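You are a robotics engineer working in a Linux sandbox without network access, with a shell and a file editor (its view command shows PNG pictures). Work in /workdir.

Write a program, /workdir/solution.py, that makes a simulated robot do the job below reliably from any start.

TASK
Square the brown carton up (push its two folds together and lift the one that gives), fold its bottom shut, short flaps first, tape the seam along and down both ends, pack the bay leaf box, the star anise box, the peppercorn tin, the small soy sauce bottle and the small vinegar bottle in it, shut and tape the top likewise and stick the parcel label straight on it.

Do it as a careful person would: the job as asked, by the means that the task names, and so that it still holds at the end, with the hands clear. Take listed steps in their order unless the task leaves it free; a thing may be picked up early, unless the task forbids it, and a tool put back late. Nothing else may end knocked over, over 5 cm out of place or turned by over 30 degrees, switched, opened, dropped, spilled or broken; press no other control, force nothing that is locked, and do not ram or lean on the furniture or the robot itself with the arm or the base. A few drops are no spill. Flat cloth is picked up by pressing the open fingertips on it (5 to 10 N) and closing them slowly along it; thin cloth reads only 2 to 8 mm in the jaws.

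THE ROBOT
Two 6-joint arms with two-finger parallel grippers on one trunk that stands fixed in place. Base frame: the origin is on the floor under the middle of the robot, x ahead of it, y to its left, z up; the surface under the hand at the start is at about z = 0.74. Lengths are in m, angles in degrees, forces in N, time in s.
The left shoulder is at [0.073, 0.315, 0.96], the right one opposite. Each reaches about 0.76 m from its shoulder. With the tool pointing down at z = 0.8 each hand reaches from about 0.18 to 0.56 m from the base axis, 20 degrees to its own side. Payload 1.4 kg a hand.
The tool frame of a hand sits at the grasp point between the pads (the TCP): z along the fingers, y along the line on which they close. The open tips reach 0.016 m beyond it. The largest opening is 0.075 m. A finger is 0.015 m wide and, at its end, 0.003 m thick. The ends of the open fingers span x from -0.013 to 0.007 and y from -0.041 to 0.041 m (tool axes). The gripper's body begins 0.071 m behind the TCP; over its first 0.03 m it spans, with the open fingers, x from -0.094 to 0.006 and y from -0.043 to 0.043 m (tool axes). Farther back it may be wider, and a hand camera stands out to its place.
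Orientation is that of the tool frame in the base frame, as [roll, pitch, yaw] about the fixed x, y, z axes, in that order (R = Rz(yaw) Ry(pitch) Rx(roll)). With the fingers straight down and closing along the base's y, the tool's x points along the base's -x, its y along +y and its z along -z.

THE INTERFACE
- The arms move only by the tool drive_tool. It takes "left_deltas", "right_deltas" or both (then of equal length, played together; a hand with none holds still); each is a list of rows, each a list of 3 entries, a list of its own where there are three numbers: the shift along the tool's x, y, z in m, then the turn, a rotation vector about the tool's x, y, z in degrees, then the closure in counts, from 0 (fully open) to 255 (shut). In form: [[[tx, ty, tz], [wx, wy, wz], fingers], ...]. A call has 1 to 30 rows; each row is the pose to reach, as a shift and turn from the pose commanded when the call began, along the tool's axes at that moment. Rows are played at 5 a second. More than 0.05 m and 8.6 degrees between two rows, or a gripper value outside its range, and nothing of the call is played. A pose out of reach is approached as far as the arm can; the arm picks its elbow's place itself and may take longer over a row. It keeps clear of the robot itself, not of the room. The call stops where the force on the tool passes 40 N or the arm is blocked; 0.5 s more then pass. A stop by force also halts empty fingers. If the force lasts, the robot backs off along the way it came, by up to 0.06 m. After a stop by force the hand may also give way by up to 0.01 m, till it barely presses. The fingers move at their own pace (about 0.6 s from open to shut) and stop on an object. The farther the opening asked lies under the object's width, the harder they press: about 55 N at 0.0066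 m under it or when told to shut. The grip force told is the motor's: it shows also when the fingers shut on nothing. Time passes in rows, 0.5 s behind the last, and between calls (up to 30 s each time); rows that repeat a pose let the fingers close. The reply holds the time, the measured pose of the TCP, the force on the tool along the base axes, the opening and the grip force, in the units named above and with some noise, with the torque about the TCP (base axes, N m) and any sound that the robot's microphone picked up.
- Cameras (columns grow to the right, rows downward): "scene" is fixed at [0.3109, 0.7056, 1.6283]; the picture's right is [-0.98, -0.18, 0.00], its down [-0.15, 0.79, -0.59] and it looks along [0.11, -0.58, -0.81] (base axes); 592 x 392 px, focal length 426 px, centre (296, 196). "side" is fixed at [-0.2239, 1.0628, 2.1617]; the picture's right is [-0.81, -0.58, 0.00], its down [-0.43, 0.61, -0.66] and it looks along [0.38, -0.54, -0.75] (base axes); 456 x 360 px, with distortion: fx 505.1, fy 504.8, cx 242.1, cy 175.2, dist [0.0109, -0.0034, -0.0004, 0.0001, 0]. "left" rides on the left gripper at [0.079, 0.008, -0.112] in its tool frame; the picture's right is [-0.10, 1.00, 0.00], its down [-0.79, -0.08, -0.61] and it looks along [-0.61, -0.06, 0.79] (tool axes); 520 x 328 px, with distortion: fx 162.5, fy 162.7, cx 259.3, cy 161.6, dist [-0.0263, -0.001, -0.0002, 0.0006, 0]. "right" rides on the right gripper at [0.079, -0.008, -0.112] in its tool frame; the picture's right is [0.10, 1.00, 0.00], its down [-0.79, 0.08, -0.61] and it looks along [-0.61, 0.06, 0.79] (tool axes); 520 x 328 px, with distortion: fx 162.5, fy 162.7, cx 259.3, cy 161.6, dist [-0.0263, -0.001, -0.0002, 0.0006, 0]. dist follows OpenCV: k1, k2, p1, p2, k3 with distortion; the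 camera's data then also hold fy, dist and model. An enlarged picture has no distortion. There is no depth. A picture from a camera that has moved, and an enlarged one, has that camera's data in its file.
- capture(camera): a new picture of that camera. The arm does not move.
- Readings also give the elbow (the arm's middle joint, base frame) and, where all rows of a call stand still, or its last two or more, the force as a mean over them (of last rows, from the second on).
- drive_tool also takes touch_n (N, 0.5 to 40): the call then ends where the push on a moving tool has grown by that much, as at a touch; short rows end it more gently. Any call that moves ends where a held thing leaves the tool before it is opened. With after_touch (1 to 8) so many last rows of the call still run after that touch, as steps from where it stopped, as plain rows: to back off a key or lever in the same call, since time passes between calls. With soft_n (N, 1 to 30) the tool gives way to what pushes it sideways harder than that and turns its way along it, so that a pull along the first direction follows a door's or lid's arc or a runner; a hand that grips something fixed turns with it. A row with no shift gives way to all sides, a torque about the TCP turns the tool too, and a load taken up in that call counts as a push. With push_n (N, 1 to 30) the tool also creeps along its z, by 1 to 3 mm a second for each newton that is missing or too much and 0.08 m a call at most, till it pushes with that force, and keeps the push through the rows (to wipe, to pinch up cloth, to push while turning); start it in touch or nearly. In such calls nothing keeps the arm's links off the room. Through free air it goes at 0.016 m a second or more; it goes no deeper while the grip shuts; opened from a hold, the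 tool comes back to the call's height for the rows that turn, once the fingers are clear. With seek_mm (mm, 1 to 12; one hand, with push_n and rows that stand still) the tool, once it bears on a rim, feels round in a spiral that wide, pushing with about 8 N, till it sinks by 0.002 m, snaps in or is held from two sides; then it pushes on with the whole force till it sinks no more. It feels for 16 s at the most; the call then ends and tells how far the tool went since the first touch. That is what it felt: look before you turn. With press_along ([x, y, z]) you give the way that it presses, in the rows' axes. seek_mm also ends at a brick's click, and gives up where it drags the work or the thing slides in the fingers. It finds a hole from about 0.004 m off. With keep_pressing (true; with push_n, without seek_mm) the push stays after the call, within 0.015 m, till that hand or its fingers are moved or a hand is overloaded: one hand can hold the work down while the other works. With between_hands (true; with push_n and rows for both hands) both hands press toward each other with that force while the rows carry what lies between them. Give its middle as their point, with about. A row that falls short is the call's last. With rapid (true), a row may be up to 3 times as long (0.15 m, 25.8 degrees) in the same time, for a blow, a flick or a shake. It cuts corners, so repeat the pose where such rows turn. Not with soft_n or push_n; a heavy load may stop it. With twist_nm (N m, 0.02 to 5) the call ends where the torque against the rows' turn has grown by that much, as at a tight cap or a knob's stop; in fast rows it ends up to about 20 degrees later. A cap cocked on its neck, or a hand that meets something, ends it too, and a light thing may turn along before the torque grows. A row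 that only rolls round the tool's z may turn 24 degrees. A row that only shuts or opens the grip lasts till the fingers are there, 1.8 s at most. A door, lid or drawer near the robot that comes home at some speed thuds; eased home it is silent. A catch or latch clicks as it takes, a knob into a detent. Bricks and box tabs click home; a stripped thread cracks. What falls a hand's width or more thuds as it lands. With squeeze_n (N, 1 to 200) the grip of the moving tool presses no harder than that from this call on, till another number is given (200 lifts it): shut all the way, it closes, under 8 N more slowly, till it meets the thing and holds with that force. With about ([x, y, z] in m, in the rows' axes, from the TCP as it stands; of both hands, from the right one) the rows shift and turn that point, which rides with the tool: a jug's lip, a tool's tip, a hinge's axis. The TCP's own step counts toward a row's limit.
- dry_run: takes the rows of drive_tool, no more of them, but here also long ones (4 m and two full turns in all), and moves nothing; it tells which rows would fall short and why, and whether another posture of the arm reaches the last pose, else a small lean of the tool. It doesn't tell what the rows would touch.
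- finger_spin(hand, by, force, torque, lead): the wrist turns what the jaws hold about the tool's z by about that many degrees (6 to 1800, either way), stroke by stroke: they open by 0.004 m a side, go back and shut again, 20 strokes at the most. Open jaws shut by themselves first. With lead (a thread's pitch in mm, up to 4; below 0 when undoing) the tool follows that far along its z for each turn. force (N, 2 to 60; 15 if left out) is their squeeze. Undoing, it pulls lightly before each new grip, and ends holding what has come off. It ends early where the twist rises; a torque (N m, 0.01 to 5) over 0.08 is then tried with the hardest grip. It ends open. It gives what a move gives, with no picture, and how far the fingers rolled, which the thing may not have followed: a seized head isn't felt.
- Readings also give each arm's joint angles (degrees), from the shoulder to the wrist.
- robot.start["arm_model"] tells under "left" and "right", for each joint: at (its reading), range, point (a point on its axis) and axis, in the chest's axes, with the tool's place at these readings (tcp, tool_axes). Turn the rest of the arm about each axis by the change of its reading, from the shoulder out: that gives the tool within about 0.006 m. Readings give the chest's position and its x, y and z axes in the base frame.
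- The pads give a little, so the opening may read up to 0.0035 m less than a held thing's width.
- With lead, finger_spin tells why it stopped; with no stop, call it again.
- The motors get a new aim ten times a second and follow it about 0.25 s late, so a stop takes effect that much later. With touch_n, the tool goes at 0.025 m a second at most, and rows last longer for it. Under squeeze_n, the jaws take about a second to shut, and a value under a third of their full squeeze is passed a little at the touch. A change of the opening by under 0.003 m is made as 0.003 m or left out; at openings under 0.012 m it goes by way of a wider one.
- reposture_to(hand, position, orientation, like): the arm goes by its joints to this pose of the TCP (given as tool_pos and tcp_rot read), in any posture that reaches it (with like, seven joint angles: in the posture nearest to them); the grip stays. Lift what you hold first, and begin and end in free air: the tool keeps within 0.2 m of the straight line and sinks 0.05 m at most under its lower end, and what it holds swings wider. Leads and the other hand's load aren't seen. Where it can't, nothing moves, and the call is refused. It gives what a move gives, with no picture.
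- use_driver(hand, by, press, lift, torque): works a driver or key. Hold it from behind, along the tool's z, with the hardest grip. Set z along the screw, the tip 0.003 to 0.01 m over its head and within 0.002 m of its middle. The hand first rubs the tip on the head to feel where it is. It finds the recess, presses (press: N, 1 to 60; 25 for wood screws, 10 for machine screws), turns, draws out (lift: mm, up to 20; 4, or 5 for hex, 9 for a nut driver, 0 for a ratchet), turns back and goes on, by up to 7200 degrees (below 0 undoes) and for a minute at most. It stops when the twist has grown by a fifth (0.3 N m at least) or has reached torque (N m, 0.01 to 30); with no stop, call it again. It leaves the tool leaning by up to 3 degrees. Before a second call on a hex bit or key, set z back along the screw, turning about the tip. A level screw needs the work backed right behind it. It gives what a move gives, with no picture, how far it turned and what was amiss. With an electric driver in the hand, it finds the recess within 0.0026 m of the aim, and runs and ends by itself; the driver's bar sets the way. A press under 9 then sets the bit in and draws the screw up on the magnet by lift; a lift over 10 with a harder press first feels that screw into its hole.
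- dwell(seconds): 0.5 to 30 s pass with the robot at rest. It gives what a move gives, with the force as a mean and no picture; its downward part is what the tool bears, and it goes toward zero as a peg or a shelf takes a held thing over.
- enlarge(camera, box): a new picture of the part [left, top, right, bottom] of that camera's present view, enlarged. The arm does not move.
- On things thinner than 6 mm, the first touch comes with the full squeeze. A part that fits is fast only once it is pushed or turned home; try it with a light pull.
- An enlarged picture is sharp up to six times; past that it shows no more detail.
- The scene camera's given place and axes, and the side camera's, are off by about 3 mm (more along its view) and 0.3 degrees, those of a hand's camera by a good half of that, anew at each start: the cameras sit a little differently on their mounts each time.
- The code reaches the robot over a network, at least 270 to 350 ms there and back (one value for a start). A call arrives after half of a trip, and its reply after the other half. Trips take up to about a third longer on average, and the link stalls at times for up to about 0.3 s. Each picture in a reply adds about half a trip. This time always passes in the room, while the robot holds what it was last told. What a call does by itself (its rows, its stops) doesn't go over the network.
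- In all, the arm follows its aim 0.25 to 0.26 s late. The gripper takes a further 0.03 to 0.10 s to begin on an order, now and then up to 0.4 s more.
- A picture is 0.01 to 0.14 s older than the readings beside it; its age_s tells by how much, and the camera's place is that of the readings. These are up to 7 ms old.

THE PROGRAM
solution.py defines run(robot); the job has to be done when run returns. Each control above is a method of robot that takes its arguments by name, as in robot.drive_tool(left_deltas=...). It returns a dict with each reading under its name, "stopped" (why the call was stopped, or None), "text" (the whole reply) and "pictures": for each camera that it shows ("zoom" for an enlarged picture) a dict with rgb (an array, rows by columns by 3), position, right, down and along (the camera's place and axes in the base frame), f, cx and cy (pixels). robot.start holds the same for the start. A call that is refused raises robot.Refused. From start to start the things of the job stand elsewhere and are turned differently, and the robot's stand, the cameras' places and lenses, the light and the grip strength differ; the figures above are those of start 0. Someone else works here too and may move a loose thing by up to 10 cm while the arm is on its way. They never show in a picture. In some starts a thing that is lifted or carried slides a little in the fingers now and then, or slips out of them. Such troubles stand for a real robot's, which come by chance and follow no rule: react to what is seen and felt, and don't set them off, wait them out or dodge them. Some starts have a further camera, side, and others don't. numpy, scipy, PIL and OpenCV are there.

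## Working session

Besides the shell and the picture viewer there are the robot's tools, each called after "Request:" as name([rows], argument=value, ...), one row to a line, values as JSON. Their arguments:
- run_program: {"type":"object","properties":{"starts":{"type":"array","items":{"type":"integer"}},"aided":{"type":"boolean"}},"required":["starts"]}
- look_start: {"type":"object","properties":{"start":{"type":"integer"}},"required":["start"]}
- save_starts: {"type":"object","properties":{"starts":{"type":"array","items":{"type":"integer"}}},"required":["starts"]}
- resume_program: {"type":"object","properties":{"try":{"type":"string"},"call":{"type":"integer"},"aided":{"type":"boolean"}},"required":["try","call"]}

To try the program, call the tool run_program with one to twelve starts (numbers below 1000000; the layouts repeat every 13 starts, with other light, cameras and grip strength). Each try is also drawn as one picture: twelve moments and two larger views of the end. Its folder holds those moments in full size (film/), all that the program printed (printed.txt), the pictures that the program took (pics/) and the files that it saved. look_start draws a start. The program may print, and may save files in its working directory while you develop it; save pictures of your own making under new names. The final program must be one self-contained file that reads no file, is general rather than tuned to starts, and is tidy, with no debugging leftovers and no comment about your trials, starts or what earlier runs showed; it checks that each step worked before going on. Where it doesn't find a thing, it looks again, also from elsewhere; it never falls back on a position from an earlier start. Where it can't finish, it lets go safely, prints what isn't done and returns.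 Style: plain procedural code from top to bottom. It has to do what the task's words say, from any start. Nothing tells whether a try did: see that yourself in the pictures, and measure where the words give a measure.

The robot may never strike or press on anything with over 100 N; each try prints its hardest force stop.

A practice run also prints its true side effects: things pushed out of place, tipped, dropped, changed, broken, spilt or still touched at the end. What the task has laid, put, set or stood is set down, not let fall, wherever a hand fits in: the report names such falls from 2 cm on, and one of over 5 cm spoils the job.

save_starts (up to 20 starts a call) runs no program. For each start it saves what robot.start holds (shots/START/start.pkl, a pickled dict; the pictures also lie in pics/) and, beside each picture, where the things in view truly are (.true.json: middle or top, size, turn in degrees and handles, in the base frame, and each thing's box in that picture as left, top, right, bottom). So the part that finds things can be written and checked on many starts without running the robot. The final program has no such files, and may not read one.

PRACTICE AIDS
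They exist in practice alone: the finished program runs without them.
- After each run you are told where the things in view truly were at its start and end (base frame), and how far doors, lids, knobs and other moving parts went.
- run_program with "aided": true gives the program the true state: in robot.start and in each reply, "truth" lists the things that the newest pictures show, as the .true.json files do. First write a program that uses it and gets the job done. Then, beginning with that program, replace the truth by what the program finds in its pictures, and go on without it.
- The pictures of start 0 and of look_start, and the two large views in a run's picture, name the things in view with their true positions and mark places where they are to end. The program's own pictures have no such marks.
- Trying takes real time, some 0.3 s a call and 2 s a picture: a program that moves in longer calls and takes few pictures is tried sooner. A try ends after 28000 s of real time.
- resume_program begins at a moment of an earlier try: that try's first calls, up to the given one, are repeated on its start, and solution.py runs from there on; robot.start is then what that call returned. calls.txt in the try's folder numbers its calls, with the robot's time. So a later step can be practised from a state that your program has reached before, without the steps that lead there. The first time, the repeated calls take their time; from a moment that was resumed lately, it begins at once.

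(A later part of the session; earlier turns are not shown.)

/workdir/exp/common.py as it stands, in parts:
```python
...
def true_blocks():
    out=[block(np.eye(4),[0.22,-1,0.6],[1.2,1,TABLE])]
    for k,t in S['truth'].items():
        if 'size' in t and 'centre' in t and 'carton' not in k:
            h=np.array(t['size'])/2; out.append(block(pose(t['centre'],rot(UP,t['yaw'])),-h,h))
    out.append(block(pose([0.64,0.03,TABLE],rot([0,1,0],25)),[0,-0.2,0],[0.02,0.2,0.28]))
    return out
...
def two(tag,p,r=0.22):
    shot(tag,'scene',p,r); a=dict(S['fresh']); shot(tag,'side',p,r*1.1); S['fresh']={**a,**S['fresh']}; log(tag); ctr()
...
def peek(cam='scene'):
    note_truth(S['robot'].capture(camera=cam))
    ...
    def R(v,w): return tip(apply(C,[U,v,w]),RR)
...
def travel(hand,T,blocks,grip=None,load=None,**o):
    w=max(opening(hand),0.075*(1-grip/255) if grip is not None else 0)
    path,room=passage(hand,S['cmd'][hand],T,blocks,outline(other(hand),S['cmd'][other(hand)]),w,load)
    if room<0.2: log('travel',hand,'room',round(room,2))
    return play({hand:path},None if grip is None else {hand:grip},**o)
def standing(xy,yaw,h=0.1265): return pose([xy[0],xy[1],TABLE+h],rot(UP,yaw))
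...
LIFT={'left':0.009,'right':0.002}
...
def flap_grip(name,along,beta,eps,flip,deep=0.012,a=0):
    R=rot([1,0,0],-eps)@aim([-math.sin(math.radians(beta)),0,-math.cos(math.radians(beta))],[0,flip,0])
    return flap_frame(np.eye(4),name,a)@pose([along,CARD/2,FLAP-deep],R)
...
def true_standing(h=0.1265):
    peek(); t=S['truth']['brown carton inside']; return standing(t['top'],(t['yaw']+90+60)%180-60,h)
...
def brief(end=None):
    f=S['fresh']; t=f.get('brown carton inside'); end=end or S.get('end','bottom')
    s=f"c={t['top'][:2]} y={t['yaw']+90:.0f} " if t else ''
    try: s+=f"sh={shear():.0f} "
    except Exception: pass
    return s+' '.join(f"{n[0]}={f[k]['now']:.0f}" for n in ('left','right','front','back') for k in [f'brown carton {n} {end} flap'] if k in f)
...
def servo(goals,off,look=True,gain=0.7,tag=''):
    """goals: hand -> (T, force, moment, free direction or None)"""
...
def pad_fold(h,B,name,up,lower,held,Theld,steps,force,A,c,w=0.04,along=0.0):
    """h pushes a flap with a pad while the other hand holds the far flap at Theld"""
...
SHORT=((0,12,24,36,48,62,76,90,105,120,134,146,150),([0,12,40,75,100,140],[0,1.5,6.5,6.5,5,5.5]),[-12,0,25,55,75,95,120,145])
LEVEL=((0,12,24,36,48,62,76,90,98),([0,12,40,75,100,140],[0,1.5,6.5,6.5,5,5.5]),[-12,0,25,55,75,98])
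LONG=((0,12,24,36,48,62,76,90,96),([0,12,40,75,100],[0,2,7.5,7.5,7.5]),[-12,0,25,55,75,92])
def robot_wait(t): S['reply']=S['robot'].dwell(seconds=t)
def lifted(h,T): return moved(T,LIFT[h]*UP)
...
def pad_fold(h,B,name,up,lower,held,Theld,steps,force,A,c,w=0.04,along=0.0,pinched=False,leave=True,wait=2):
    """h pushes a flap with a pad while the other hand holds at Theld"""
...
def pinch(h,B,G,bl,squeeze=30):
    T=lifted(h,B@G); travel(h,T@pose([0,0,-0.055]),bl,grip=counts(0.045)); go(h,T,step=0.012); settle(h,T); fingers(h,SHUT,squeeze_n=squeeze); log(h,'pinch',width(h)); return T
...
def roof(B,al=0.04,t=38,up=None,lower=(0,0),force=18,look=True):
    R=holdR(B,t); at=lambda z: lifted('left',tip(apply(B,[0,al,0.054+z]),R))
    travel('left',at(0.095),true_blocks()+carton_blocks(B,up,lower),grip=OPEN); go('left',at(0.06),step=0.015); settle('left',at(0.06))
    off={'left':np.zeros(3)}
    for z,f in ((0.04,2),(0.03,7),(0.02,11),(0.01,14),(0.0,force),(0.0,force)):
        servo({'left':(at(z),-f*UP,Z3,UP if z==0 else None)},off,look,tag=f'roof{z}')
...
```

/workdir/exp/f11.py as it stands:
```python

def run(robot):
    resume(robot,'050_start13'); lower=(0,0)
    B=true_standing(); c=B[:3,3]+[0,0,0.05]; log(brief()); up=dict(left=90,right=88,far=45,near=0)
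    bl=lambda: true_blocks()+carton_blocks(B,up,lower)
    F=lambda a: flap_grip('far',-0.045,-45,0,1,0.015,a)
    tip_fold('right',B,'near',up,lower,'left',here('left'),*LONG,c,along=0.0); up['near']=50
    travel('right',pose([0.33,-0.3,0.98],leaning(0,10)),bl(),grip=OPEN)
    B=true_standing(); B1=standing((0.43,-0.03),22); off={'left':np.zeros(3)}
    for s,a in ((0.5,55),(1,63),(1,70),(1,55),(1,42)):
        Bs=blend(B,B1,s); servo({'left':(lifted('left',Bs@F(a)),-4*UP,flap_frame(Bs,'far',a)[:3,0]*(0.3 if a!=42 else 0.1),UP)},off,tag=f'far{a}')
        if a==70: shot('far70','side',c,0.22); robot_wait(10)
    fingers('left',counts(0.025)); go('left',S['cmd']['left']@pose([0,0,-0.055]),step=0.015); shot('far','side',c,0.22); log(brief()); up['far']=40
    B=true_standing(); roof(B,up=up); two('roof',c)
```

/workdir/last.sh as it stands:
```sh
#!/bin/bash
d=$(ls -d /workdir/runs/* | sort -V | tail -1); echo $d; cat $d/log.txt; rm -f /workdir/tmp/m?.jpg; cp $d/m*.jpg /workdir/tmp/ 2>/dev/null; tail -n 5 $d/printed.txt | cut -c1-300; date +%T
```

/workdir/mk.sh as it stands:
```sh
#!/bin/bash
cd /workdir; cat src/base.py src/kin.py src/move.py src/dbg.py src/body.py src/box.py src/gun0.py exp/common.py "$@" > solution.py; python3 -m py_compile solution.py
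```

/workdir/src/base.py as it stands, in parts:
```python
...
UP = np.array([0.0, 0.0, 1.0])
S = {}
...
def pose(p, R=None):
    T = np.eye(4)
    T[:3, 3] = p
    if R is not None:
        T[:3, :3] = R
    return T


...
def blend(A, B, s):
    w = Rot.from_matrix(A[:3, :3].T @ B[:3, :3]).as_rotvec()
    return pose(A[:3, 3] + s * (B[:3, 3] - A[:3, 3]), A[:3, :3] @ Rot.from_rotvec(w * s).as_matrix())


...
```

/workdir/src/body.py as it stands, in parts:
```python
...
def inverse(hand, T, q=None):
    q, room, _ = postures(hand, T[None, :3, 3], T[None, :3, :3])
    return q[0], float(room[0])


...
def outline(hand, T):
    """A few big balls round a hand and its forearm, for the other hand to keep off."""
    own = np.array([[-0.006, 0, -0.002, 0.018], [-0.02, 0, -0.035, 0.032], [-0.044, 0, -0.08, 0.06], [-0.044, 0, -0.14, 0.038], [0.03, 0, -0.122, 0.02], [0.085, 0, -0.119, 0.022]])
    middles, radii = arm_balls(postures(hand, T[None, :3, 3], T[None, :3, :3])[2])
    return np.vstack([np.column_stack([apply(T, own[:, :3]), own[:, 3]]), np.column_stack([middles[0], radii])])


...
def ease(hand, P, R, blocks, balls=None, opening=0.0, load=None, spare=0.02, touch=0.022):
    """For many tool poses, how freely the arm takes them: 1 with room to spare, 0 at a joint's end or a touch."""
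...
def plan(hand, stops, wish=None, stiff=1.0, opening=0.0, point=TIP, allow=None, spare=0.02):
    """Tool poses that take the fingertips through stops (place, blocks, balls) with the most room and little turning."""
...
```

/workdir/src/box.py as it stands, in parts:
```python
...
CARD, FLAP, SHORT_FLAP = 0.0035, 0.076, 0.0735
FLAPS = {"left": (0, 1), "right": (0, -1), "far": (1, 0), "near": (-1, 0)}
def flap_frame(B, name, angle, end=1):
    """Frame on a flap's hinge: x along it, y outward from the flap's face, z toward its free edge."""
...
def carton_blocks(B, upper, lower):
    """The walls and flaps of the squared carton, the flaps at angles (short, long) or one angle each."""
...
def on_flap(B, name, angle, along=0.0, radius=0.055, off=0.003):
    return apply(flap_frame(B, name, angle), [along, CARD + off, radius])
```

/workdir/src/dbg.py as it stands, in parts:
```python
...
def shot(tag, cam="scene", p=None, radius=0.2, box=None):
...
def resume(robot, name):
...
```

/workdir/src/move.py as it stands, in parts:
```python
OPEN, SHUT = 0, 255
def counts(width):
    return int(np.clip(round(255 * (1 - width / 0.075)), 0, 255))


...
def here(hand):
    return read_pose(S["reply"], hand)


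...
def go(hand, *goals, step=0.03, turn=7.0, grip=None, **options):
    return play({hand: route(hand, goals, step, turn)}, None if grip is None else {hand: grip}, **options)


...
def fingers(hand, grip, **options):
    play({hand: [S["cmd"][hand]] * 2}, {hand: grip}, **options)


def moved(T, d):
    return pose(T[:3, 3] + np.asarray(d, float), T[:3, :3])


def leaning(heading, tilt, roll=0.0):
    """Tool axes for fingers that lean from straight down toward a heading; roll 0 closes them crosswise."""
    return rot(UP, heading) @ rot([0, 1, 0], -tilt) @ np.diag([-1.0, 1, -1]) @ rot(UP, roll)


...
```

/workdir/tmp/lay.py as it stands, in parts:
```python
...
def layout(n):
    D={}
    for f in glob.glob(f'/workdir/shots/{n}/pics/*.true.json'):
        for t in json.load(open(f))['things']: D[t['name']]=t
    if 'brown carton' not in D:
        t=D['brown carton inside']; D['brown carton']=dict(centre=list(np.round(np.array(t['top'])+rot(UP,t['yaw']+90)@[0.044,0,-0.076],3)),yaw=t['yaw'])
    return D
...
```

View /workdir/runs/053_start13/film.png

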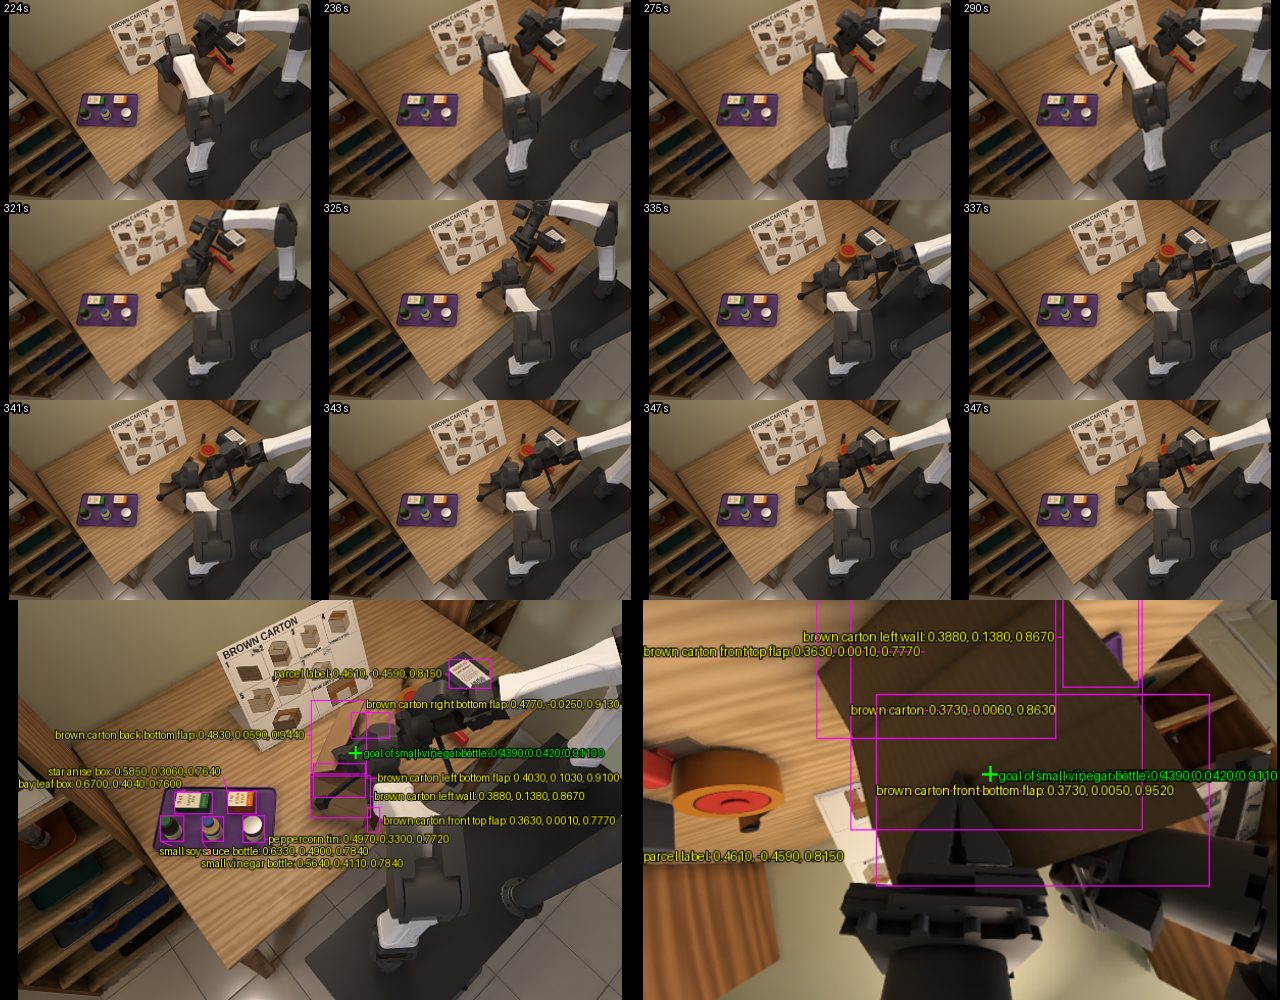

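```bash
cd /workdir && cat tmp/lay.py | head -40 && cat >> exp/common.py <<'EOF'
def tip_plan(h,B,name,A,upper,lower,balls,rad=0.058,along=0,opening=0.0,room=None):
    room=true_blocks() if room is None else room
    stops=[(on_flap(B,name,max(a,0),along,rad,0.003+(0.035 if a<0 else 0))+LIFT[h]*UP,room+carton_blocks(B,{**upper,name:max(a,0)},lower),balls) for a in A]
    def wish(i,R):
        F=flap_frame(B,name,max(A[i],0)); t=R[:,:,2]@F[:3,:3]
        return 20*np.maximum(-t[:,2],0)**2+1.0*t[:,0]**2+3*np.maximum(t[:,1]+0.35,0)**2
    P,sc=plan(h,stops,wish,2.0,opening)
    log(h,name,'score',round(sc,2),inverse(h,P[0])[0].round(),inverse(h,P[-1])[0].round(),P[0][:3,2].round(2),P[-1][:3,2].round(2))
    return P
EOF
sed -i 's/LONG=((0,12,24,36,48,62,76,90,96),(\[0,12,40,75,100\],\[0,2,7.5,7.5,7.5\])/LONG=((0,12,24,36,48,62,76,90,96),([0,12,24,40,75,100],[0.5,3.5,6,7.5,7.5,7.5])/' exp/common.py
sed -i "s/along=0.0); up\['near'\]=50/along=0.0,rad=0.05); up['near']=50/" exp/f11.py; ./mk.sh exp/f11.py
cat > tmp/q.py <<'EOF'
exec(open('/workdir/tmp/lay.py').read().split("if __name__")[0])
layout(0)
log=print
for xy,yaw in (((0.406,0.012),13),((0.43,0.0),20),((0.43,0.0),30)):
    B=standing(xy,yaw); up=dict(left=90,right=88,far=45,near=0)
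    TL=lifted('left',B@flap_grip('far',-0.045,-45,0,1,0.015,45)); print(inverse('left',TL))
    tip_plan('right',B,'near',LONG[2],up,(0,0),outline('left',TL),0.05)
EOF
python3 tmp/q.py
```

```text
exec(open('/workdir/tmp/lib.py').read())
def layout(n):
    D={}
    for f in glob.glob(f'/workdir/shots/{n}/pics/*.true.json'):
        for t in json.load(open(f))['things']: D[t['name']]=t
    if 'brown carton' not in D:
        t=D['brown carton inside']; D['brown carton']=dict(centre=list(np.round(np.array(t['top'])+rot(UP,t['yaw']+90)@[0.044,0,-0.076],3)),yaw=t['yaw'])
    return D
if __name__=='__main__':
  ims=[]
  for n in range(13):
    D=layout(n); s=pickle.load(open(f'/workdir/shots/{n}/start.pkl','rb'))
    im=np.full((330,480,3),255,np.uint8)
    def px(p): return (int(240-p[1]*350),int(320-p[0]*350))
    def rect(c,size,yaw,col):
        P=[np.array(c[:2])+(rot(UP,yaw)@np.array([a*size[0]/2,b*size[1]/2,0]))[:2] for a,b in((1,1),(1,-1),(-1,-1),(-1,1))]
        cv2.polylines(im,[np.array([px(p) for p in P])],True,col,1)
    for k,t in D.items():
        if 'size' in t and 'centre' in t and 'carton' not in k: rect(t['centre'],t['size'],t['yaw'],(200,0,0))
    t=D['brown carton']; R=rot(UP,t['yaw']+90); rect(t['centre'],[0.22,0.253],t['yaw'],(0,100,200)); rect(np.array(t['centre'])-0.075*R[:,1],[0.37,0.253],t['yaw'],(0,160,250))
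    for y in (0.3,-0.3): cv2.circle(im,px((0.06,y)),4,(0,0,0),-1); cv2.circle(im,px((0.06,y)),int(0.47*350),(200,200,200),1)
    cv2.putText(im,f"{n} z0={t['centre'][2]} chest={s['chest position']}",(4,14),0,0.4,(0,0,0),1)
    ims.append(im)
    print(n,t['centre'],t['yaw']+90,'gun',[(t['centre'][:2],t['yaw']) for k,t in D.items() if 'gun' in k],'tray' ,D.get('goods tray',{}).get('centre'),D.get('bay leaf box',{}).get('yaw'),list(s['pictures']),np.round(s['pictures']['scene']['position'],2))
  ims+=[np.zeros_like(im)]*3
  cv2.imwrite('/workdir/tmp/a.png',np.vstack([np.hstack(ims[i:i+4]) for i in range(0,16,4)]))
(array([ 35.5831,  -1.6986, 131.6308,  -9.7887,  84.6743, -57.8208]), 43.36923303108367)Traceback (most recent call last):
  File "/workdir/tmp/q.py", line 7, in <module>
    tip_plan('right',B,'near',LONG[2],up,(0,0),outline('left',TL),0.05)
    ~~~~~~~~^^^^^^^^^^^^^^^^^^^^^^^^^^^^^^^^^^^^^^^^^^^^^^^^^^^^^^^^^^^
  File "<string>", line 279, in tip_plan
  File "<string>", line 25, in true_blocks
KeyError: 'truth'
```

```bash
cd /workdir && sed -i "s/^layout(0)/S['truth']=layout(0)/" tmp/q.py && python3 tmp/q.py
```

```text
(array([ 35.5831,  -1.6986, 131.6308,  -9.7887,  84.6743, -57.8208]), 43.36923303108367)
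right near score 0.71 [ 74.  -3. 161. -54. 153.  81.] [ 50.   3. 138. -16. 117.  79.] [ 0.98  0.17 -0.1 ] [ 0.82  0.27 -0.5 ]
(array([ 38.0167,   3.4437, 126.4264,  -9.8293,  92.8411, -53.0937]), 48.57363728487539)
right near score 0.72 [ 68.  -6. 160. -52. 152.  65.] [ 39.   4. 138. -21. 100.  67.] [ 0.99  0.1  -0.1 ] [ 0.77  0.4  -0.5 ]
(array([ 42.5798,   3.8602, 125.6425,  -8.2647, 105.3893, -45.5918]), 49.357527450270254)
right near score 0.59 [ 51. -19. 167. -51. 113.  20.] [ 39.   6. 145. -43.  95.  25.] [ 0.88  0.47 -0.1 ] [ 0.79  0.53 -0.31]
```

Request:
resume_program(try="050_start13", call=129, aided=true)

```text
start 13: the program ran to its end; ended at 346 s after 16 calls; force stops 0; side effects: padala carton is still touched; padala carton back bottom is still touched; padala carton front bottom is still touched; picture: runs/054_start13/film.png
truly, at the start (base frame, m): brown carton middle [0.419, 0.047, 0.742], turned -91.0 degrees; bay leaf box middle [0.67, 0.404, 0.76], turned 139.0 degrees; brown carton inside top [0.375, 0.048, 0.818], turned -91.0 degrees; star anise box middle [0.585, 0.306, 0.764], turned 139.0 degrees; peppercorn tin middle [0.497, 0.33, 0.772], turned 139.0 degrees; small soy sauce bottle middle [0.633, 0.49, 0.784], turned 139.0 degrees; small vinegar bottle middle [0.564, 0.411, 0.784], turned 139.0 degrees; parcel label middle [0.461, -0.459, 0.815], turned -94.0 degrees; brown carton back bottom flap middle [0.327, -0.1, 0.751], turned to 0.0 degrees (shut 90.0, open 0.0); brown carton front bottom flap middle [0.331, 0.049, 0.742], turned to 0.0 degrees (shut 90.0, open 0.0); brown carton left bottom flap middle [0.335, 0.084, 0.748], turned to 0.0 degrees (shut 90.0, open 0.0); brown carton back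 wall middle [0.416, -0.103, 0.751], turned to 178.0 degrees (shut 90.0, open 0.0); brown carton left wall middle [0.42, 0.082, 0.748], turned to 2.0 degrees (shut 90.0, open 0.0); brown carton back top flap middle [0.504, -0.105, 0.751], turned to 0.0 degrees (shut 90.0, open 0.0); brown carton front top flap middle [0.508, 0.045, 0.742], turned to 0.0 degrees (shut 90.0, open 0.0); brown carton left top flap middle [0.505, 0.08, 0.748], turned to 0.0 degrees (shut 90.0, open 0.0)
truly, at the end (base frame, m): brown carton middle [0.368, 0.002, 0.863], turned -62.0 degrees; bay leaf box middle [0.67, 0.404, 0.76], turned 139.0 degrees; brown carton inside top [0.435, 0.037, 0.909], turned -62.0 degrees; star anise box middle [0.585, 0.306, 0.764], turned 139.0 degrees; peppercorn tin middle [0.497, 0.33, 0.772], turned 139.0 degrees; small soy sauce bottle middle [0.633, 0.49, 0.784], turned 139.0 degrees; small vinegar bottle middle [0.564, 0.411, 0.784], turned 139.0 degrees; parcel label middle [0.461, -0.459, 0.815], turned -94.0 degrees; brown carton front bottom flap middle [0.367, 0.001, 0.952], turned to 1.4 degrees (shut 90.0, open 0.0); brown carton back bottom flap middle [0.48, 0.053, 0.942], turned to 48.8 degrees (shut 90.0, open 0.0); brown carton left bottom flap middle [0.402, 0.099, 0.909], turned to 93.9 degrees (shut 90.0, open 0.0); brown carton left wall middle [0.386, 0.134, 0.865], turned to 87.4 degrees (shut 90.0, open 0.0); brown carton back wall middle [0.508, 0.067, 0.867], turned to 92.6 degrees (shut 90.0, open 0.0); brown carton right bottom flap middle [0.472, -0.031, 0.912], turned to 88.7 degrees (shut 90.0, open 0.0); brown carton front top flap middle [0.358, -0.003, 0.776], turned to -21.5 degrees (shut 90.0, open 0.0); brown carton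 right wall middle [0.49, -0.064, 0.864], turned to 87.4 degrees (shut 90.0, open 0.0)
truly, parts that move: brown carton back bottom flap turns from 90 (shut) to 0 (open) degrees: 0 at the start, 0 to 48.8 on the way, 48.8 at the end; brown carton front bottom flap turns from 90 (shut) to 0 (open) degrees: 0 at the start, 0 to 8.5 on the way, 1.4 at the end; brown carton left bottom flap turns from 90 (shut) to 0 (open) degrees: 0 at the start, 0 to 93.9 on the way, 93.9 at the end; brown carton back wall turns from 90 (shut) to 0 (open) degrees: 178 at the start, 92.4 to 178 on the way, 92.6 at the end; brown carton left wall turns from 90 (shut) to 0 (open) degrees: 2 at the start, 2 to 87.6 on the way, 87.4 at the end; brown carton back top flap turns from 90 (shut) to 0 (open) degrees: 0 at the start, 0 to 0 on the way, 0 at the end; brown carton front top flap turns from 90 (shut) to 0 (open) degrees: 0 at the start, -21.5 to 1.8 on the way, -21.5 at the end; brown carton left top flap turns from 90 (shut) to 0 (open) degrees: 0 at the start, 0 to 1.2 on the way, 1.2 at the end
```

```bash
cd /workdir && ./last.sh
```

```text
/workdir/runs/054_start13
resumed at 324.6 state of 324.3
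c=[0.406, 0.012] y=13 sh=88 l=94 r=88 f=1 b=43
right near score 0.71 [ 74.  -3. 161. -54. 153.  81.] [ 50.   3. 138. -16. 117.  79.] [ 0.98  0.17 -0.1 ] [ 0.82  0.27 -0.5 ]
n0 r o=[0 0 0] e=[-2 -3 -0] l o=[-14 -0 -21] e=[-2 -1 -3] c=[0.406, 0.011] y=13 sh=88 l=94 r=89 f=2 b=47
n12 r o=[1 2 0] e=[-1 -0 0] l o=[-12 0 -21] e=[ 0 3 -3] c=[0.411, 0.016] y=15 sh=87 l=94 r=89 f=8 b=47
n24 r o=[ 2 2 -0] e=[ -4 -6 -14] l o=[-12 -2 -21] e=[ 3 9 -3] c=[0.416, 0.021] y=17 sh=87 l=94 r=89 f=8 b=48
n36 r o=[ 5 6 10] e=[-13 -13 -34] l o=[-14 -8 -21] e=[ 1 6 -5] c=[0.416, 0.019] y=18 sh=87 l=94 r=89 f=2 b=48
n48 r o=[14 15 30] e=[-17 -16 -29] l o=[-15 -12 -21] e=[ 3 5 -5] c=[0.418, 0.019] y=19 sh=87 l=94 r=89 f=2 b=48
n62 r o=[26 26 30] e=[-10 -12 -22] l o=[-17 -16 -21] e=[10 17 -4] c=[0.43, 0.029] y=24 sh=87 l=94 r=89 f=1 b=49
n76 r o=[30 30 30] e=[ -8 -9 -16] l o=[-24 -28 -21] e=[12 24 -6] c=[0.435, 0.037] y=28 sh=87 l=94 r=89 f=1 b=49
16:25:23
```

```bash
cd /workdir && cat > tmp/q.py <<'EOF'
exec(open('/workdir/tmp/lay.py').read().split("if __name__")[0])
S['truth']=layout(0)
log=print
room=true_blocks()
def corner_grip(name,beta,flip,a,side=1,al=0.092,rad=0.058):
    s=side*(1 if name=='near' else -1)
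    return flap_grip(name,s*al,s*beta,0,flip,FLAP-rad,a)
for h0 in (0.1265,0.054):
  for xy,yaw in (((0.41,0.0),8),((0.44,-0.03),22),((0.44,0.0),35)):
    B=standing(xy,yaw,h0)
    for name in ('far','near'):
      out=[]
      for beta in (50,60,70,80,90):
        best=None
        for flip in (1,-1):
            sc=[]
            for a in (0,25,50,65,80):
                T=B@corner_grip(name,beta,flip,a)
                up=dict(left=92,right=90,far=45 if name=='near' else a,near=a if name=='near' else 0)
                bl=carton_blocks(B,up,(0,0) if h0>0.1 else (90,90)); k=3*list(FLAPS).index(name); del bl[k+1]
                sc.append(ease('left',T[None,:3,3],T[None,:3,:3],bl+room,None,0.004)[0])
            if best is None or min(sc)>min(best[1]): best=(flip,sc)
        out.append(f"b{beta} f{best[0]} "+','.join(f'{s:.1f}' for s in best[1]))
      print(h0,yaw,name,' | '.join(out))
EOF
python3 tmp/q.py
```

```text
0.1265 8 far b50 f-1 0.4,0.6,0.7,0.7,0.3 | b60 f-1 0.2,0.5,0.7,0.8,0.4 | b70 f1 0.8,0.9,0.9,0.3,-0.0 | b80 f1 0.7,0.8,0.8,0.8,-0.1 | b90 f1 0.7,0.7,0.7,0.4,-0.2
0.1265 8 near b50 f1 -0.4,-0.2,0.4,-0.7,-1.9 | b60 f1 -0.7,-0.7,-0.2,0.3,-1.3 | b70 f-1 0.9,0.8,0.5,-0.0,-0.3 | b80 f-1 0.8,0.7,0.6,0.3,0.3 | b90 f-1 0.7,0.7,0.7,0.7,0.4
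0.1265 22 far b50 f1 1.0,1.0,-0.1,-0.5,-0.6 | b60 f1 1.0,1.0,0.3,-0.4,-0.6 | b70 f1 1.0,1.0,0.9,0.3,-0.0 | b80 f1 0.9,1.0,0.8,0.7,-0.2 | b90 f1 0.8,0.8,0.7,0.2,-0.4
0.1265 22 near b50 f-1 1.0,1.0,0.4,-0.1,-0.5 | b60 f-1 1.0,1.0,0.5,0.0,-0.6 | b70 f-1 0.9,1.0,0.5,-0.0,-0.2 | b80 f-1 0.8,0.9,0.6,0.3,0.4 | b90 f-1 0.7,0.7,0.7,0.5,0.1
0.1265 35 far b50 f1 1.0,1.0,-0.1,-0.5,-0.6 | b60 f1 1.0,1.0,0.3,-0.4,-0.6 | b70 f1 1.0,0.9,0.8,0.3,-0.3 | b80 f1 0.9,0.8,0.7,0.6,-0.7 | b90 f1 0.8,0.7,0.5,-0.2,-1.0
0.1265 35 near b50 f-1 1.0,1.0,0.4,-0.1,-0.5 | b60 f-1 1.0,1.0,0.5,0.0,-0.6 | b70 f-1 0.9,0.9,0.5,-0.0,-0.2 | b80 f-1 0.8,0.8,0.6,0.3,0.1 | b90 f-1 0.7,0.7,0.5,-0.0,-0.6
0.054 8 far b50 f-1 0.4,0.6,0.7,0.7,-1.0 | b60 f-1 0.2,0.5,0.7,0.7,-0.8 | b70 f-1 -0.3,0.1,0.7,0.7,-0.5 | b80 f1 0.7,0.8,0.7,-0.2,-1.4 | b90 f1 0.7,0.5,-0.3,-0.9,-1.4
0.054 8 near b50 f1 -0.4,-0.2,0.4,0.1,-1.3 | b60 f1 -0.7,-0.7,-0.2,0.4,-0.6 | b70 f-1 0.8,0.8,0.5,-0.0,-0.2 | b80 f-1 0.8,0.7,0.6,0.3,0.3 | b90 f-1 -0.6,-0.3,-0.3,-0.4,-0.6
0.054 22 far b50 f1 1.0,1.0,-0.1,-0.5,-0.8 | b60 f1 1.0,1.0,0.3,-0.4,-1.2 | b70 f1 1.0,1.0,0.7,-0.1,-1.5 | b80 f1 0.9,0.8,0.4,-0.7,-1.6 | b90 f1 0.7,0.2,-0.6,-1.1,-1.6
0.054 22 near b50 f-1 1.0,1.0,0.4,-0.1,-0.5 | b60 f-1 0.9,1.0,0.5,0.0,-0.6 | b70 f-1 0.8,0.9,0.5,-0.0,-0.2 | b80 f-1 0.7,0.8,0.6,0.3,-0.1 | b90 f-1 -0.6,-0.4,-0.6,-0.7,-1.0
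0.054 35 far b50 f1 1.0,1.0,-0.1,-0.5,-0.7 | b60 f1 1.0,0.9,0.3,-0.4,-1.4 | b70 f1 1.0,0.8,0.7,-0.6,-1.9 | b80 f1 0.9,0.7,-0.3,-1.4,-2.3 | b90 f1 0.0,-0.5,-1.4,-2.0,-2.5
0.054 35 near b50 f-1 1.0,1.0,0.4,-0.1,-0.5 | b60 f-1 0.9,0.9,0.5,0.0,-0.6 | b70 f-1 0.8,0.8,0.5,-0.0,-0.2 | b80 f-1 0.7,0.7,0.3,-0.4,-1.1 | b90 f-1 -1.0,-1.0,-1.3,-1.6,-1.9
```

```bash
cd /workdir && cat >> exp/common.py <<'EOF'
def corner_grip(name,beta,flip,a,side=1,al=0.092,rad=0.056):
    s=side*(1 if name=='near' else -1)
    return flap_grip(name,s*al,s*beta,0,flip,FLAP-rad,a)
def roll_flap(B,name,F,angles,off,B1=None,down=3.0):
    for i,a in enumerate(angles):
        Bs=B if B1 is None else blend(B,B1,(i+1)/len(angles))
        tau=min(0.4,0.015*a) if a>=S.get('maxa',0) else max(0,0.4-0.0125*(S['maxa']-a)); S['maxa']=max(a,S.get('maxa',0))
        f=down*tau/0.4
        servo({'left':(lifted('left',Bs@F(a)),-f*UP,flap_frame(Bs,name,a)[:3,0]*(tau-f*0.056*math.sin(math.radians(a))),UP)},off,tag=f'{name}{a}')
EOF
cat > exp/f12.py <<'EOF'

def run(robot):
    resume(robot,'049_start13'); lower=(0,0)
    B=standing((0.41,0.0),8); c=B[:3,3]+[0,0,0.05]; peek(); log(brief()); up=dict(left=0,right=0,far=0,near=0)
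    bl=lambda: true_blocks()+carton_blocks(B,up,lower)
    pad_fold('left',B,'left',up,lower,'right',here('right'),*SHORT,c,pinched=True,along=-0.028,wait=10); up['left']=88
    B=true_standing(); F=lambda a: corner_grip('far',80,1,a); T=pinch('left',B,F(0),bl(),55); shot('pinch','side',c,0.22)
    pad_fold('right',B,'right',up,lower,'left',here('left'),*LEVEL,c,pinched=True,along=0.028,leave=False); up['right']=88
    off={'left':np.zeros(3)}; S['maxa']=0
    roll_flap(B,'far',F,(12,24,36,45),off)
    shot('far45','side',c,0.22); go('right',moved(S['cmd']['right'],[0,-0.02,0.09]),step=0.015); up['far']=45
    travel('right',pose([0.33,-0.3,0.98],leaning(0,10)),bl(),grip=OPEN)
    roll_flap(B,'far',F,(56,66,76,80),off); shot('far80','side',c,0.22); robot_wait(10)
    roll_flap(B,'far',F,(62,46),off)
    fingers('left',counts(0.025)); go('left',S['cmd']['left']@pose([0,0,-0.055]),step=0.015); shot('far','side',c,0.22); log(brief())
    B=true_standing(); F=lambda a: corner_grip('near',80,-1,a); T=pinch('left',B,F(0),bl(),55); shot('pinch','side',c,0.22)
    off={'left':np.zeros(3)}; S['maxa']=0
    roll_flap(B,'near',F,(12,24,36,48,58,68,76,80),off); shot('near80','side',c,0.22); robot_wait(10)
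    roll_flap(B,'near',F,(62,46),off); B1=standing((0.45,-0.06),22)
    roll_flap(B,'near',F,(46,46,46),off,B1)
    fingers('left',counts(0.025)); go('left',S['cmd']['left']@pose([0,0,-0.055]),step=0.015); shot('near','side',c,0.22); log(brief()); up['near']=45
    B=true_standing(); roof(B,up=up); two('roof',c)
EOF
./mk.sh exp/f12.py
```

```text
(no output)
```

Request:
resume_program(try="049_start13", call=57, aided=true)

```text
start 13: the program ran to its end; ended at 420 s after 145 calls; force stops 0; side effects: padala carton back bottom is still touched; padala carton front bottom is still touched; picture: runs/055_start13/film.png
truly, at the start (base frame, m): brown carton middle [0.419, 0.047, 0.742], turned -91.0 degrees; bay leaf box middle [0.67, 0.404, 0.76], turned 139.0 degrees; brown carton inside top [0.375, 0.048, 0.818], turned -91.0 degrees; star anise box middle [0.585, 0.306, 0.764], turned 139.0 degrees; peppercorn tin middle [0.497, 0.33, 0.772], turned 139.0 degrees; small soy sauce bottle middle [0.633, 0.49, 0.784], turned 139.0 degrees; small vinegar bottle middle [0.564, 0.411, 0.784], turned 139.0 degrees; parcel label middle [0.461, -0.459, 0.815], turned -94.0 degrees; brown carton back bottom flap middle [0.327, -0.1, 0.751], turned to 0.0 degrees (shut 90.0, open 0.0); brown carton front bottom flap middle [0.331, 0.049, 0.742], turned to 0.0 degrees (shut 90.0, open 0.0); brown carton left bottom flap middle [0.335, 0.084, 0.748], turned to 0.0 degrees (shut 90.0, open 0.0); brown carton back wall middle [0.416, -0.103, 0.751], turned to 178.0 degrees (shut 90.0, open 0.0); brown carton left wall middle [0.42, 0.082, 0.748], turned to 2.0 degrees (shut 90.0, open 0.0); brown carton back top flap middle [0.504, -0.105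, 0.751], turned to 0.0 degrees (shut 90.0, open 0.0); brown carton front top flap middle [0.508, 0.045, 0.742], turned to 0.0 degrees (shut 90.0, open 0.0); brown carton left top flap middle [0.505, 0.08, 0.748], turned to 0.0 degrees (shut 90.0, open 0.0)
truly, at the end (base frame, m): brown carton middle [0.4, -0.085, 0.866], turned -66.0 degrees; bay leaf box middle [0.67, 0.404, 0.76], turned 139.0 degrees; brown carton inside top [0.47, -0.053, 0.911], turned -66.0 degrees; star anise box middle [0.585, 0.306, 0.764], turned 139.0 degrees; peppercorn tin middle [0.497, 0.33, 0.772], turned 139.0 degrees; small soy sauce bottle middle [0.633, 0.49, 0.784], turned 139.0 degrees; small vinegar bottle middle [0.564, 0.411, 0.784], turned 139.0 degrees; parcel label middle [0.461, -0.459, 0.815], turned -94.0 degrees; brown carton left bottom flap middle [0.44, 0.014, 0.912], turned to 91.7 degrees (shut 90.0, open 0.0); brown carton back bottom flap middle [0.506, -0.038, 0.919], turned to 86.7 degrees (shut 90.0, open 0.0); brown carton front bottom flap middle [0.435, -0.069, 0.917], turned to 90.3 degrees (shut 90.0, open 0.0); brown carton left wall middle [0.424, 0.048, 0.866], turned to 89.6 degrees (shut 90.0, open 0.0); brown carton back wall middle [0.541, -0.022, 0.866], turned to 90.4 degrees (shut 90.0, open 0.0); brown carton right bottom flap middle [0.501, -0.12, 0.913], turned to 90.0 degrees (shut 90.0, open 0.0); brown carton left top flap middle [0.425, 0.048, 0.782], turned to 1.1 degrees (shut 90.0, open 0.0); brown carton back top flap middle [0.54, -0.022, 0.778], turned to 0.4 degrees (shut 90.0, open 0.0)
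truly, parts that move: brown carton back bottom flap turns from 90 (shut) to 0 (open) degrees: 0 at the start, -2.9 to 86.7 on the way, 86.7 at the end; brown carton front bottom flap turns from 90 (shut) to 0 (open) degrees: 0 at the start, 0 to 90.3 on the way, 90.3 at the end; brown carton left bottom flap turns from 90 (shut) to 0 (open) degrees: 0 at the start, 0 to 151.5 on the way, 91.7 at the end; brown carton back wall turns from 90 (shut) to 0 (open) degrees: 178 at the start, 87.7 to 178 on the way, 90.4 at the end; brown carton left wall turns from 90 (shut) to 0 (open) degrees: 2 at the start, 2 to 92.3 on the way, 89.6 at the end; brown carton back top flap turns from 90 (shut) to 0 (open) degrees: 0 at the start, 0 to 1.2 on the way, 0.4 at the end; brown carton front top flap turns from 90 (shut) to 0 (open) degrees: 0 at the start, -2 to 0.9 on the way, 0.8 at the end; brown carton left top flap turns from 90 (shut) to 0 (open) degrees: 0 at the start, 0 to 1.2 on the way, 1.1 at the end
```

```bash
cd /workdir && ./last.sh | grep -v '^l[0-9]'
```

```text
/workdir/runs/055_start13
resumed at 225.9 state of 225.9
c=[0.406, 0.007] y=11 sh=88 l=3 r=-1 f=1 b=0
left left score 0.58 [ 0.17 -0.37 -0.91] [-0.13  0.91 -0.39] [ 0.17 -0.12 -0.98] [-0.16  0.98 -0.15]
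c=[0.402, 0.011] y=12 sh=88 l=92 r=-2 f=1 b=0
left pinch 0.0028
right right score 0.63 [ 0.17  0.56 -0.81] [-0.11  0.83  0.55] [-0.03  0.59 -0.81] [-0.05  0.81  0.59]
r0 r o=[0 0 0] e=[-1 -2 2] l o=[ 2 1 -5] e=[ 1 1 -2] c=[0.406, 0.01] y=12 sh=87 l=92 r=-1 f=1 b=-2
r12 r o=[ 1 1 -1] e=[-0 -3 1] l o=[ 2 1 -5] e=[ 0 -1 -1] c=[0.406, 0.01] y=12 sh=87 l=92 r=7 f=1 b=-2
r24 r o=[ 1 4 -2] e=[-1 -3 2] l o=[ 2 1 -5] e=[ 0 -1 -1] c=[0.406, 0.01] y=12 sh=87 l=92 r=17 f=1 b=-2
r36 r o=[ 1 6 -3] e=[-1 2 -3] l o=[ 2 2 -5] e=[ 0 -1 -1] c=[0.406, 0.01] y=12 sh=87 l=92 r=36 f=1 b=-2
r48 r o=[ 2 4 -1] e=[-0 1 -5] l o=[ 1 3 -5] e=[ 0 -1 -1] c=[0.406, 0.01] y=12 sh=87 l=92 r=47 f=1 b=-2
r62 r o=[2 3 2] e=[ 0 -2 -2] l o=[ 1 3 -5] e=[ 0 -1 -1] c=[0.406, 0.01] y=12 sh=87 l=92 r=56 f=1 b=-2
r76 r o=[2 4 3] e=[ 1 -2 -1] l o=[ 1 4 -5] e=[ 1 1 -1] c=[0.406, 0.01] y=12 sh=87 l=92 r=70 f=1 b=-2
r90 r o=[1 6 4] e=[ 1 -2 0] l o=[ 0 3 -5] e=[ 1 2 -1] c=[0.406, 0.01] y=12 sh=87 l=92 r=85 f=1 b=-2
r98 r o=[1 7 4] e=[ 1 -0 4] l o=[-1 2 -5] e=[ 2 2 -1] c=[0.406, 0.011] y=12 sh=87 l=92 r=89 f=1 b=-2
far12 l o=[0 0 0] e=[-1 -2 1] c=[0.406, 0.011] y=12 sh=88 l=92 r=90 f=1 b=8
far24 l o=[1 1 0] e=[1 0 2] c=[0.408, 0.012] y=13 sh=88 l=92 r=92 f=1 b=19
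far36 l o=[-0 1 0] e=[3 3 3] c=[0.414, 0.014] y=14 sh=88 l=92 r=93 f=1 b=32
far45 l o=[-3 -2 0] e=[2 2 4] c=[0.414, 0.014] y=14 sh=88 l=92 r=93 f=1 b=42
far56 l o=[-4 -3 0] e=[-0 1 5] c=[0.412, 0.012] y=13 sh=89 l=92 r=88 f=1 b=54
far66 l o=[-4 -3 0] e=[-0 1 6] c=[0.412, 0.012] y=13 sh=89 l=92 r=88 f=1 b=64
far76 l o=[-4 -4 0] e=[ 0 -1 6] c=[0.413, 0.011] y=13 sh=89 l=92 r=89 f=1 b=73
!! clipped left [ 14.  24. 160. -88.  36. -83.]
far80 l o=[-4 -3 0] e=[-1 -1 5] c=[0.413, 0.011] y=13 sh=88 l=92 r=89 f=1 b=78
far62 l o=[-3 -3 0] e=[-0 -1 5] c=[0.412, 0.01] y=13 sh=88 l=92 r=89 f=1 b=61
far46 l o=[-3 -2 0] e=[-1 -1 3] c=[0.412, 0.009] y=13 sh=89 l=92 r=88 f=1 b=45
c=[0.412, 0.009] y=13 sh=89 l=92 r=87 f=1 b=44
left pinch 0.0024
near12 l o=[0 0 0] e=[2 1 1] c=[0.428, 0.015] y=16 sh=92 l=92 r=84 f=12 b=39
near24 l o=[-1 -1 0] e=[1 0 1] c=[0.43, 0.014] y=16 sh=91 l=92 r=84 f=23 b=37
near36 l o=[-2 -1 0] e=[-1 -0 -1] c=[0.429, 0.013] y=16 sh=90 l=92 r=85 f=35 b=37
near48 l o=[-1 -0 0] e=[-3 1 -2] c=[0.429, 0.012] y=16 sh=89 l=92 r=86 f=48 b=37
near58 l o=[ 1 -1 0] e=[-2 -2 -1] c=[0.432, 0.009] y=16 sh=89 l=92 r=87 f=58 b=37
near68 l o=[ 3 -0 0] e=[-2 0 0] c=[0.434, 0.01] y=16 sh=89 l=92 r=88 f=68 b=37
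near76 l o=[ 4 -0 0] e=[-2 -0 1] c=[0.436, 0.009] y=16 sh=89 l=92 r=88 f=75 b=37
near80 l o=[ 5 -0 0] e=[2 0 2] c=[0.44, 0.008] y=16 sh=89 l=92 r=89 f=78 b=37
near62 l o=[ 4 -0 0] e=[ 2 1 -2] c=[0.437, 0.01] y=16 sh=88 l=92 r=88 f=64 b=37
near46 l o=[ 2 -1 0] e=[ 3 0 -2] c=[0.436, 0.013] y=16 sh=88 l=92 r=88 f=48 b=37
near46 l o=[-0 -1 0] e=[0 0 2] c=[0.446, -0.008] y=20 sh=90 l=92 r=86 f=46 b=37
near46 l o=[-0 -2 0] e=[-3 2 1] c=[0.455, -0.029] y=22 sh=89 l=92 r=86 f=47 b=37
near46 l o=[ 2 -3 0] e=[-1 1 1] c=[0.469, -0.052] y=25 sh=89 l=92 r=86 f=47 b=37
c=[0.469, -0.052] y=25 sh=90 l=92 r=86 f=45 b=37
roof0.04 l o=[0 0 0] e=[0 1 3] c=[0.471, -0.053] y=24 sh=90 l=92 r=87 f=51 b=44
roof0.03 l o=[-0 -1 -2] e=[-0 3 -3] c=[0.47, -0.053] y=24 sh=90 l=92 r=88 f=64 b=56
roof0.02 l o=[ 0 -3 0] e=[ 1 4 -2] c=[0.47, -0.053] y=24 sh=90 l=92 r=88 f=73 b=63
roof0.01 l o=[-1 -6 1] e=[ 1 4 -1] c=[0.47, -0.053] y=24 sh=90 l=92 r=89 f=82 b=73
roof0.0 l o=[-1 -8 2] e=[-2 4 0] c=[0.47, -0.053] y=24 sh=90 l=92 r=90 f=90 b=86
roof0.0 l o=[ -0 -11 2] e=[-2 4 0] c=[0.47, -0.053] y=24 sh=90 l=92 r=90 f=90 b=87
roof
   truth c=[0.4, -0.085, 0.866] yaw=-66.0 tilt=90 z=[0.816, 0.917] lbf=92 bbf=87 Fbf=90 lw=90 bw=90 rbf=90 ltf=1 btf=0
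16:32:37
```

```bash
cd /workdir
tail -n 30 runs/055_start13/calls.txt | cut -c1-60 | tr '\n' ';'; ls runs/055_start13
```

```text
173 384.7 s drive_tool;174 385.1 s capture;175 386.8 s drive_tool;176 387.2 s capture;177 388.9 s drive_tool;178 389.2 s capture;179 391.0 s drive_tool;180 391.4 s capture;181 392.9 s drive_tool;182 394.6 s drive_tool;183 394.9 s enlarge;184 395.4 s capture;185 402.6 s drive_tool;186 404.0 s drive_tool;187 405.1 s drive_tool;188 406.1 s drive_tool;189 407.9 s drive_tool;190 408.2 s capture;191 410.4 s drive_tool;192 410.7 s capture;193 412.5 s drive_tool;194 412.8 s capture;195 414.6 s drive_tool;196 414.9 s capture;197 416.7 s drive_tool;198 417.0 s capture;199 418.2 s drive_tool;200 418.5 s capture;201 419.0 s enlarge;202 419.4 s enlarge;calls.txt
film
film.png
log.txt
m0.jpg
m1.jpg
pics
printed.txt
solution.py
state.pkl
```

View /workdir/runs/055_start13/m1.jpg

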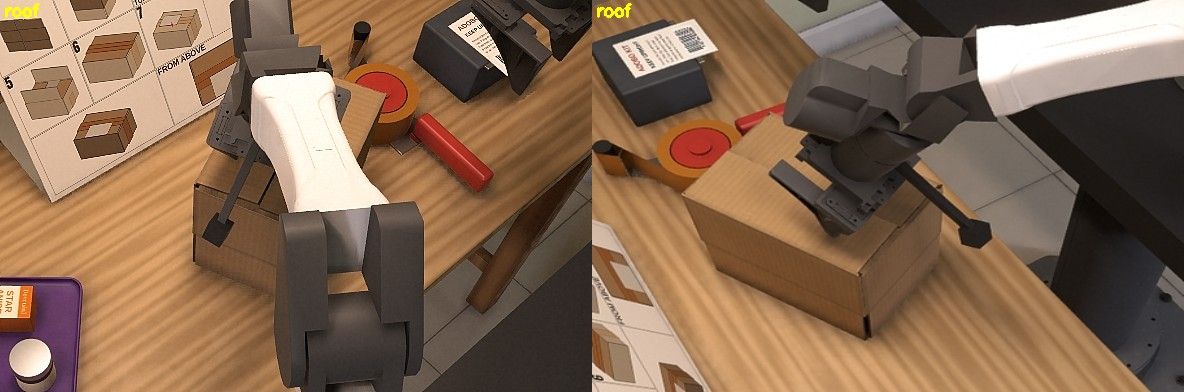

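```bash
cd /workdir && for r in 002 003 004 005 006 007 008 009 010 011; do echo $r $(ls runs/${r}_start0 | tr '\n' ' ') $(ls runs/${r}_start0/pics | wc -l); done; ls exp; cat tmp/lib.py | head -50
```

```text
002 board.png board1.png board2.png calls.txt carton.png feeder.png film film.png gun.png pics printed.txt rboard.png rgun.png sboard.png sgun.png solution.py tray.png 30
003 calls.txt film film.png pics printed.txt solution.py 10
004 calls.txt film film.png log.txt m0.jpg pics printed.txt solution.py 26
005 calls.txt film film.png log.txt m0.jpg pics printed.txt solution.py 24
006 calls.txt data.pkl film film.png log.txt m0.jpg m1.jpg pics printed.txt solution.py 28
007 calls.txt film film.png log.txt m0.jpg pics printed.txt solution.py 26
008 calls.txt film film.png log.txt m0.jpg pics printed.txt solution.py 26
009 calls.txt film film.png log.txt m0.jpg pics printed.txt solution.py 26
010 calls.txt film film.png log.txt m0.jpg pics printed.txt solution.py 24
011 calls.txt film film.png log.txt m0.jpg pics printed.txt solution.py 24
b1.py
common.py
e1.py
e2.py
e3.py
e4.py
f1.py
f10.py
f11.py
f12.py
f2.py
f3.py
f4.py
f5.py
f6.py
f7.py
f8.py
f9.py
g1.py
g2.py
g3.py
s1.py
s2.py
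s3.py
s4.py
s5.py
s6.py
s7.py
t1.py
t2.py
t3.py
t4.py
t5.py
import pickle,sys
exec(open('/workdir/src/base.py').read())
exec(open('/workdir/src/kin.py').read())
st=pickle.load(open('/workdir/shots/0/start.pkl','rb'))
load_arms(st)
import json,glob
def loadpic(path):
    c=json.load(open(path.replace('.png','.json')))
    c={k:(np.array(v) if isinstance(v,list) else v) for k,v in c.items()}
    c['rgb']=cv2.imread(path)[...,::-1].copy()
    return c
def ray_(c,u,v):
    return c['along']+c['right']*(u-c['cx'])/c['f']+c['down']*(v-c['cy'])/c['f']
def onz(c,u,v,z):
    d=ray_(c,u,v); return c['position']+d*(z-c['position'][2])/d[2]
def proj_(c,P):
    d=np.asarray(P,float)-c['position']; z=d@c['along']
    x,y=d@c['right']/z,d@c['down']/z
    if 'dist' in c:
        k1,k2,p1,p2,k3=c['dist']; r2=x*x+y*y; s=1+k1*r2+k2*r2*r2
        x,y=x*s+2*p1*x*y+p2*(r2+2*x*x),y*s+p1*(r2+2*y*y)+2*p2*x*y
    return np.stack([c['cx']+c['f']*x,c['cy']+c.get('fy',c['f'])*y],-1)
def ortho_(c,T,xr,yr,res):
    xs=np.arange(xr[0],xr[1],res); ys=np.arange(yr[1],yr[0],-res)
    X,Y=np.meshgrid(xs,ys); P=apply(T,np.stack([X,Y,0*X],-1))
    uv=proj_(c,P).astype(np.float32)
    return cv2.remap(c['rgb'],uv[...,0],uv[...,1],cv2.INTER_CUBIC)
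def grid(im,xr,yr,res,step=0.02):
    im=np.ascontiguousarray(im)
    for x in np.arange(math.ceil(xr[0]/step)*step,xr[1],step):
        u=int(round((x-xr[0])/res)); im[::4,min(u,im.shape[1]-1)]=(0,255,255); cv2.putText(im,f'{x*1000:.0f}',(u+1,10),0,0.35,(255,255,255),1)
    for y in np.arange(math.ceil(yr[0]/step)*step,yr[1],step):
        v=int(round((yr[1]-y)/res)); im[min(v,im.shape[0]-1),::4]=(0,255,255); cv2.putText(im,f'{y*1000:.0f}',(1,v-1),0,0.35,(255,255,255),1)
    return im
log=print
exec(open('/workdir/src/move.py').read()); exec(open("/workdir/src/body.py").read()); exec(open("/workdir/src/box.py").read()); exec(open('/workdir/src/gun0.py').read()); exec(open('/workdir/exp/common.py').read())
```

```bash
cd /workdir && python3 -c "
import cv2,numpy as np
ims=[cv2.resize(cv2.imread(f'runs/002_start0/{n}.png'),(700,480)) for n in ('gun','sgun','rgun','board')]
cv2.imwrite('tmp/a.jpg',np.vstack([np.hstack(ims[:2]),np.hstack(ims[2:])]),[1,90])"
```

```text
(no output)
```

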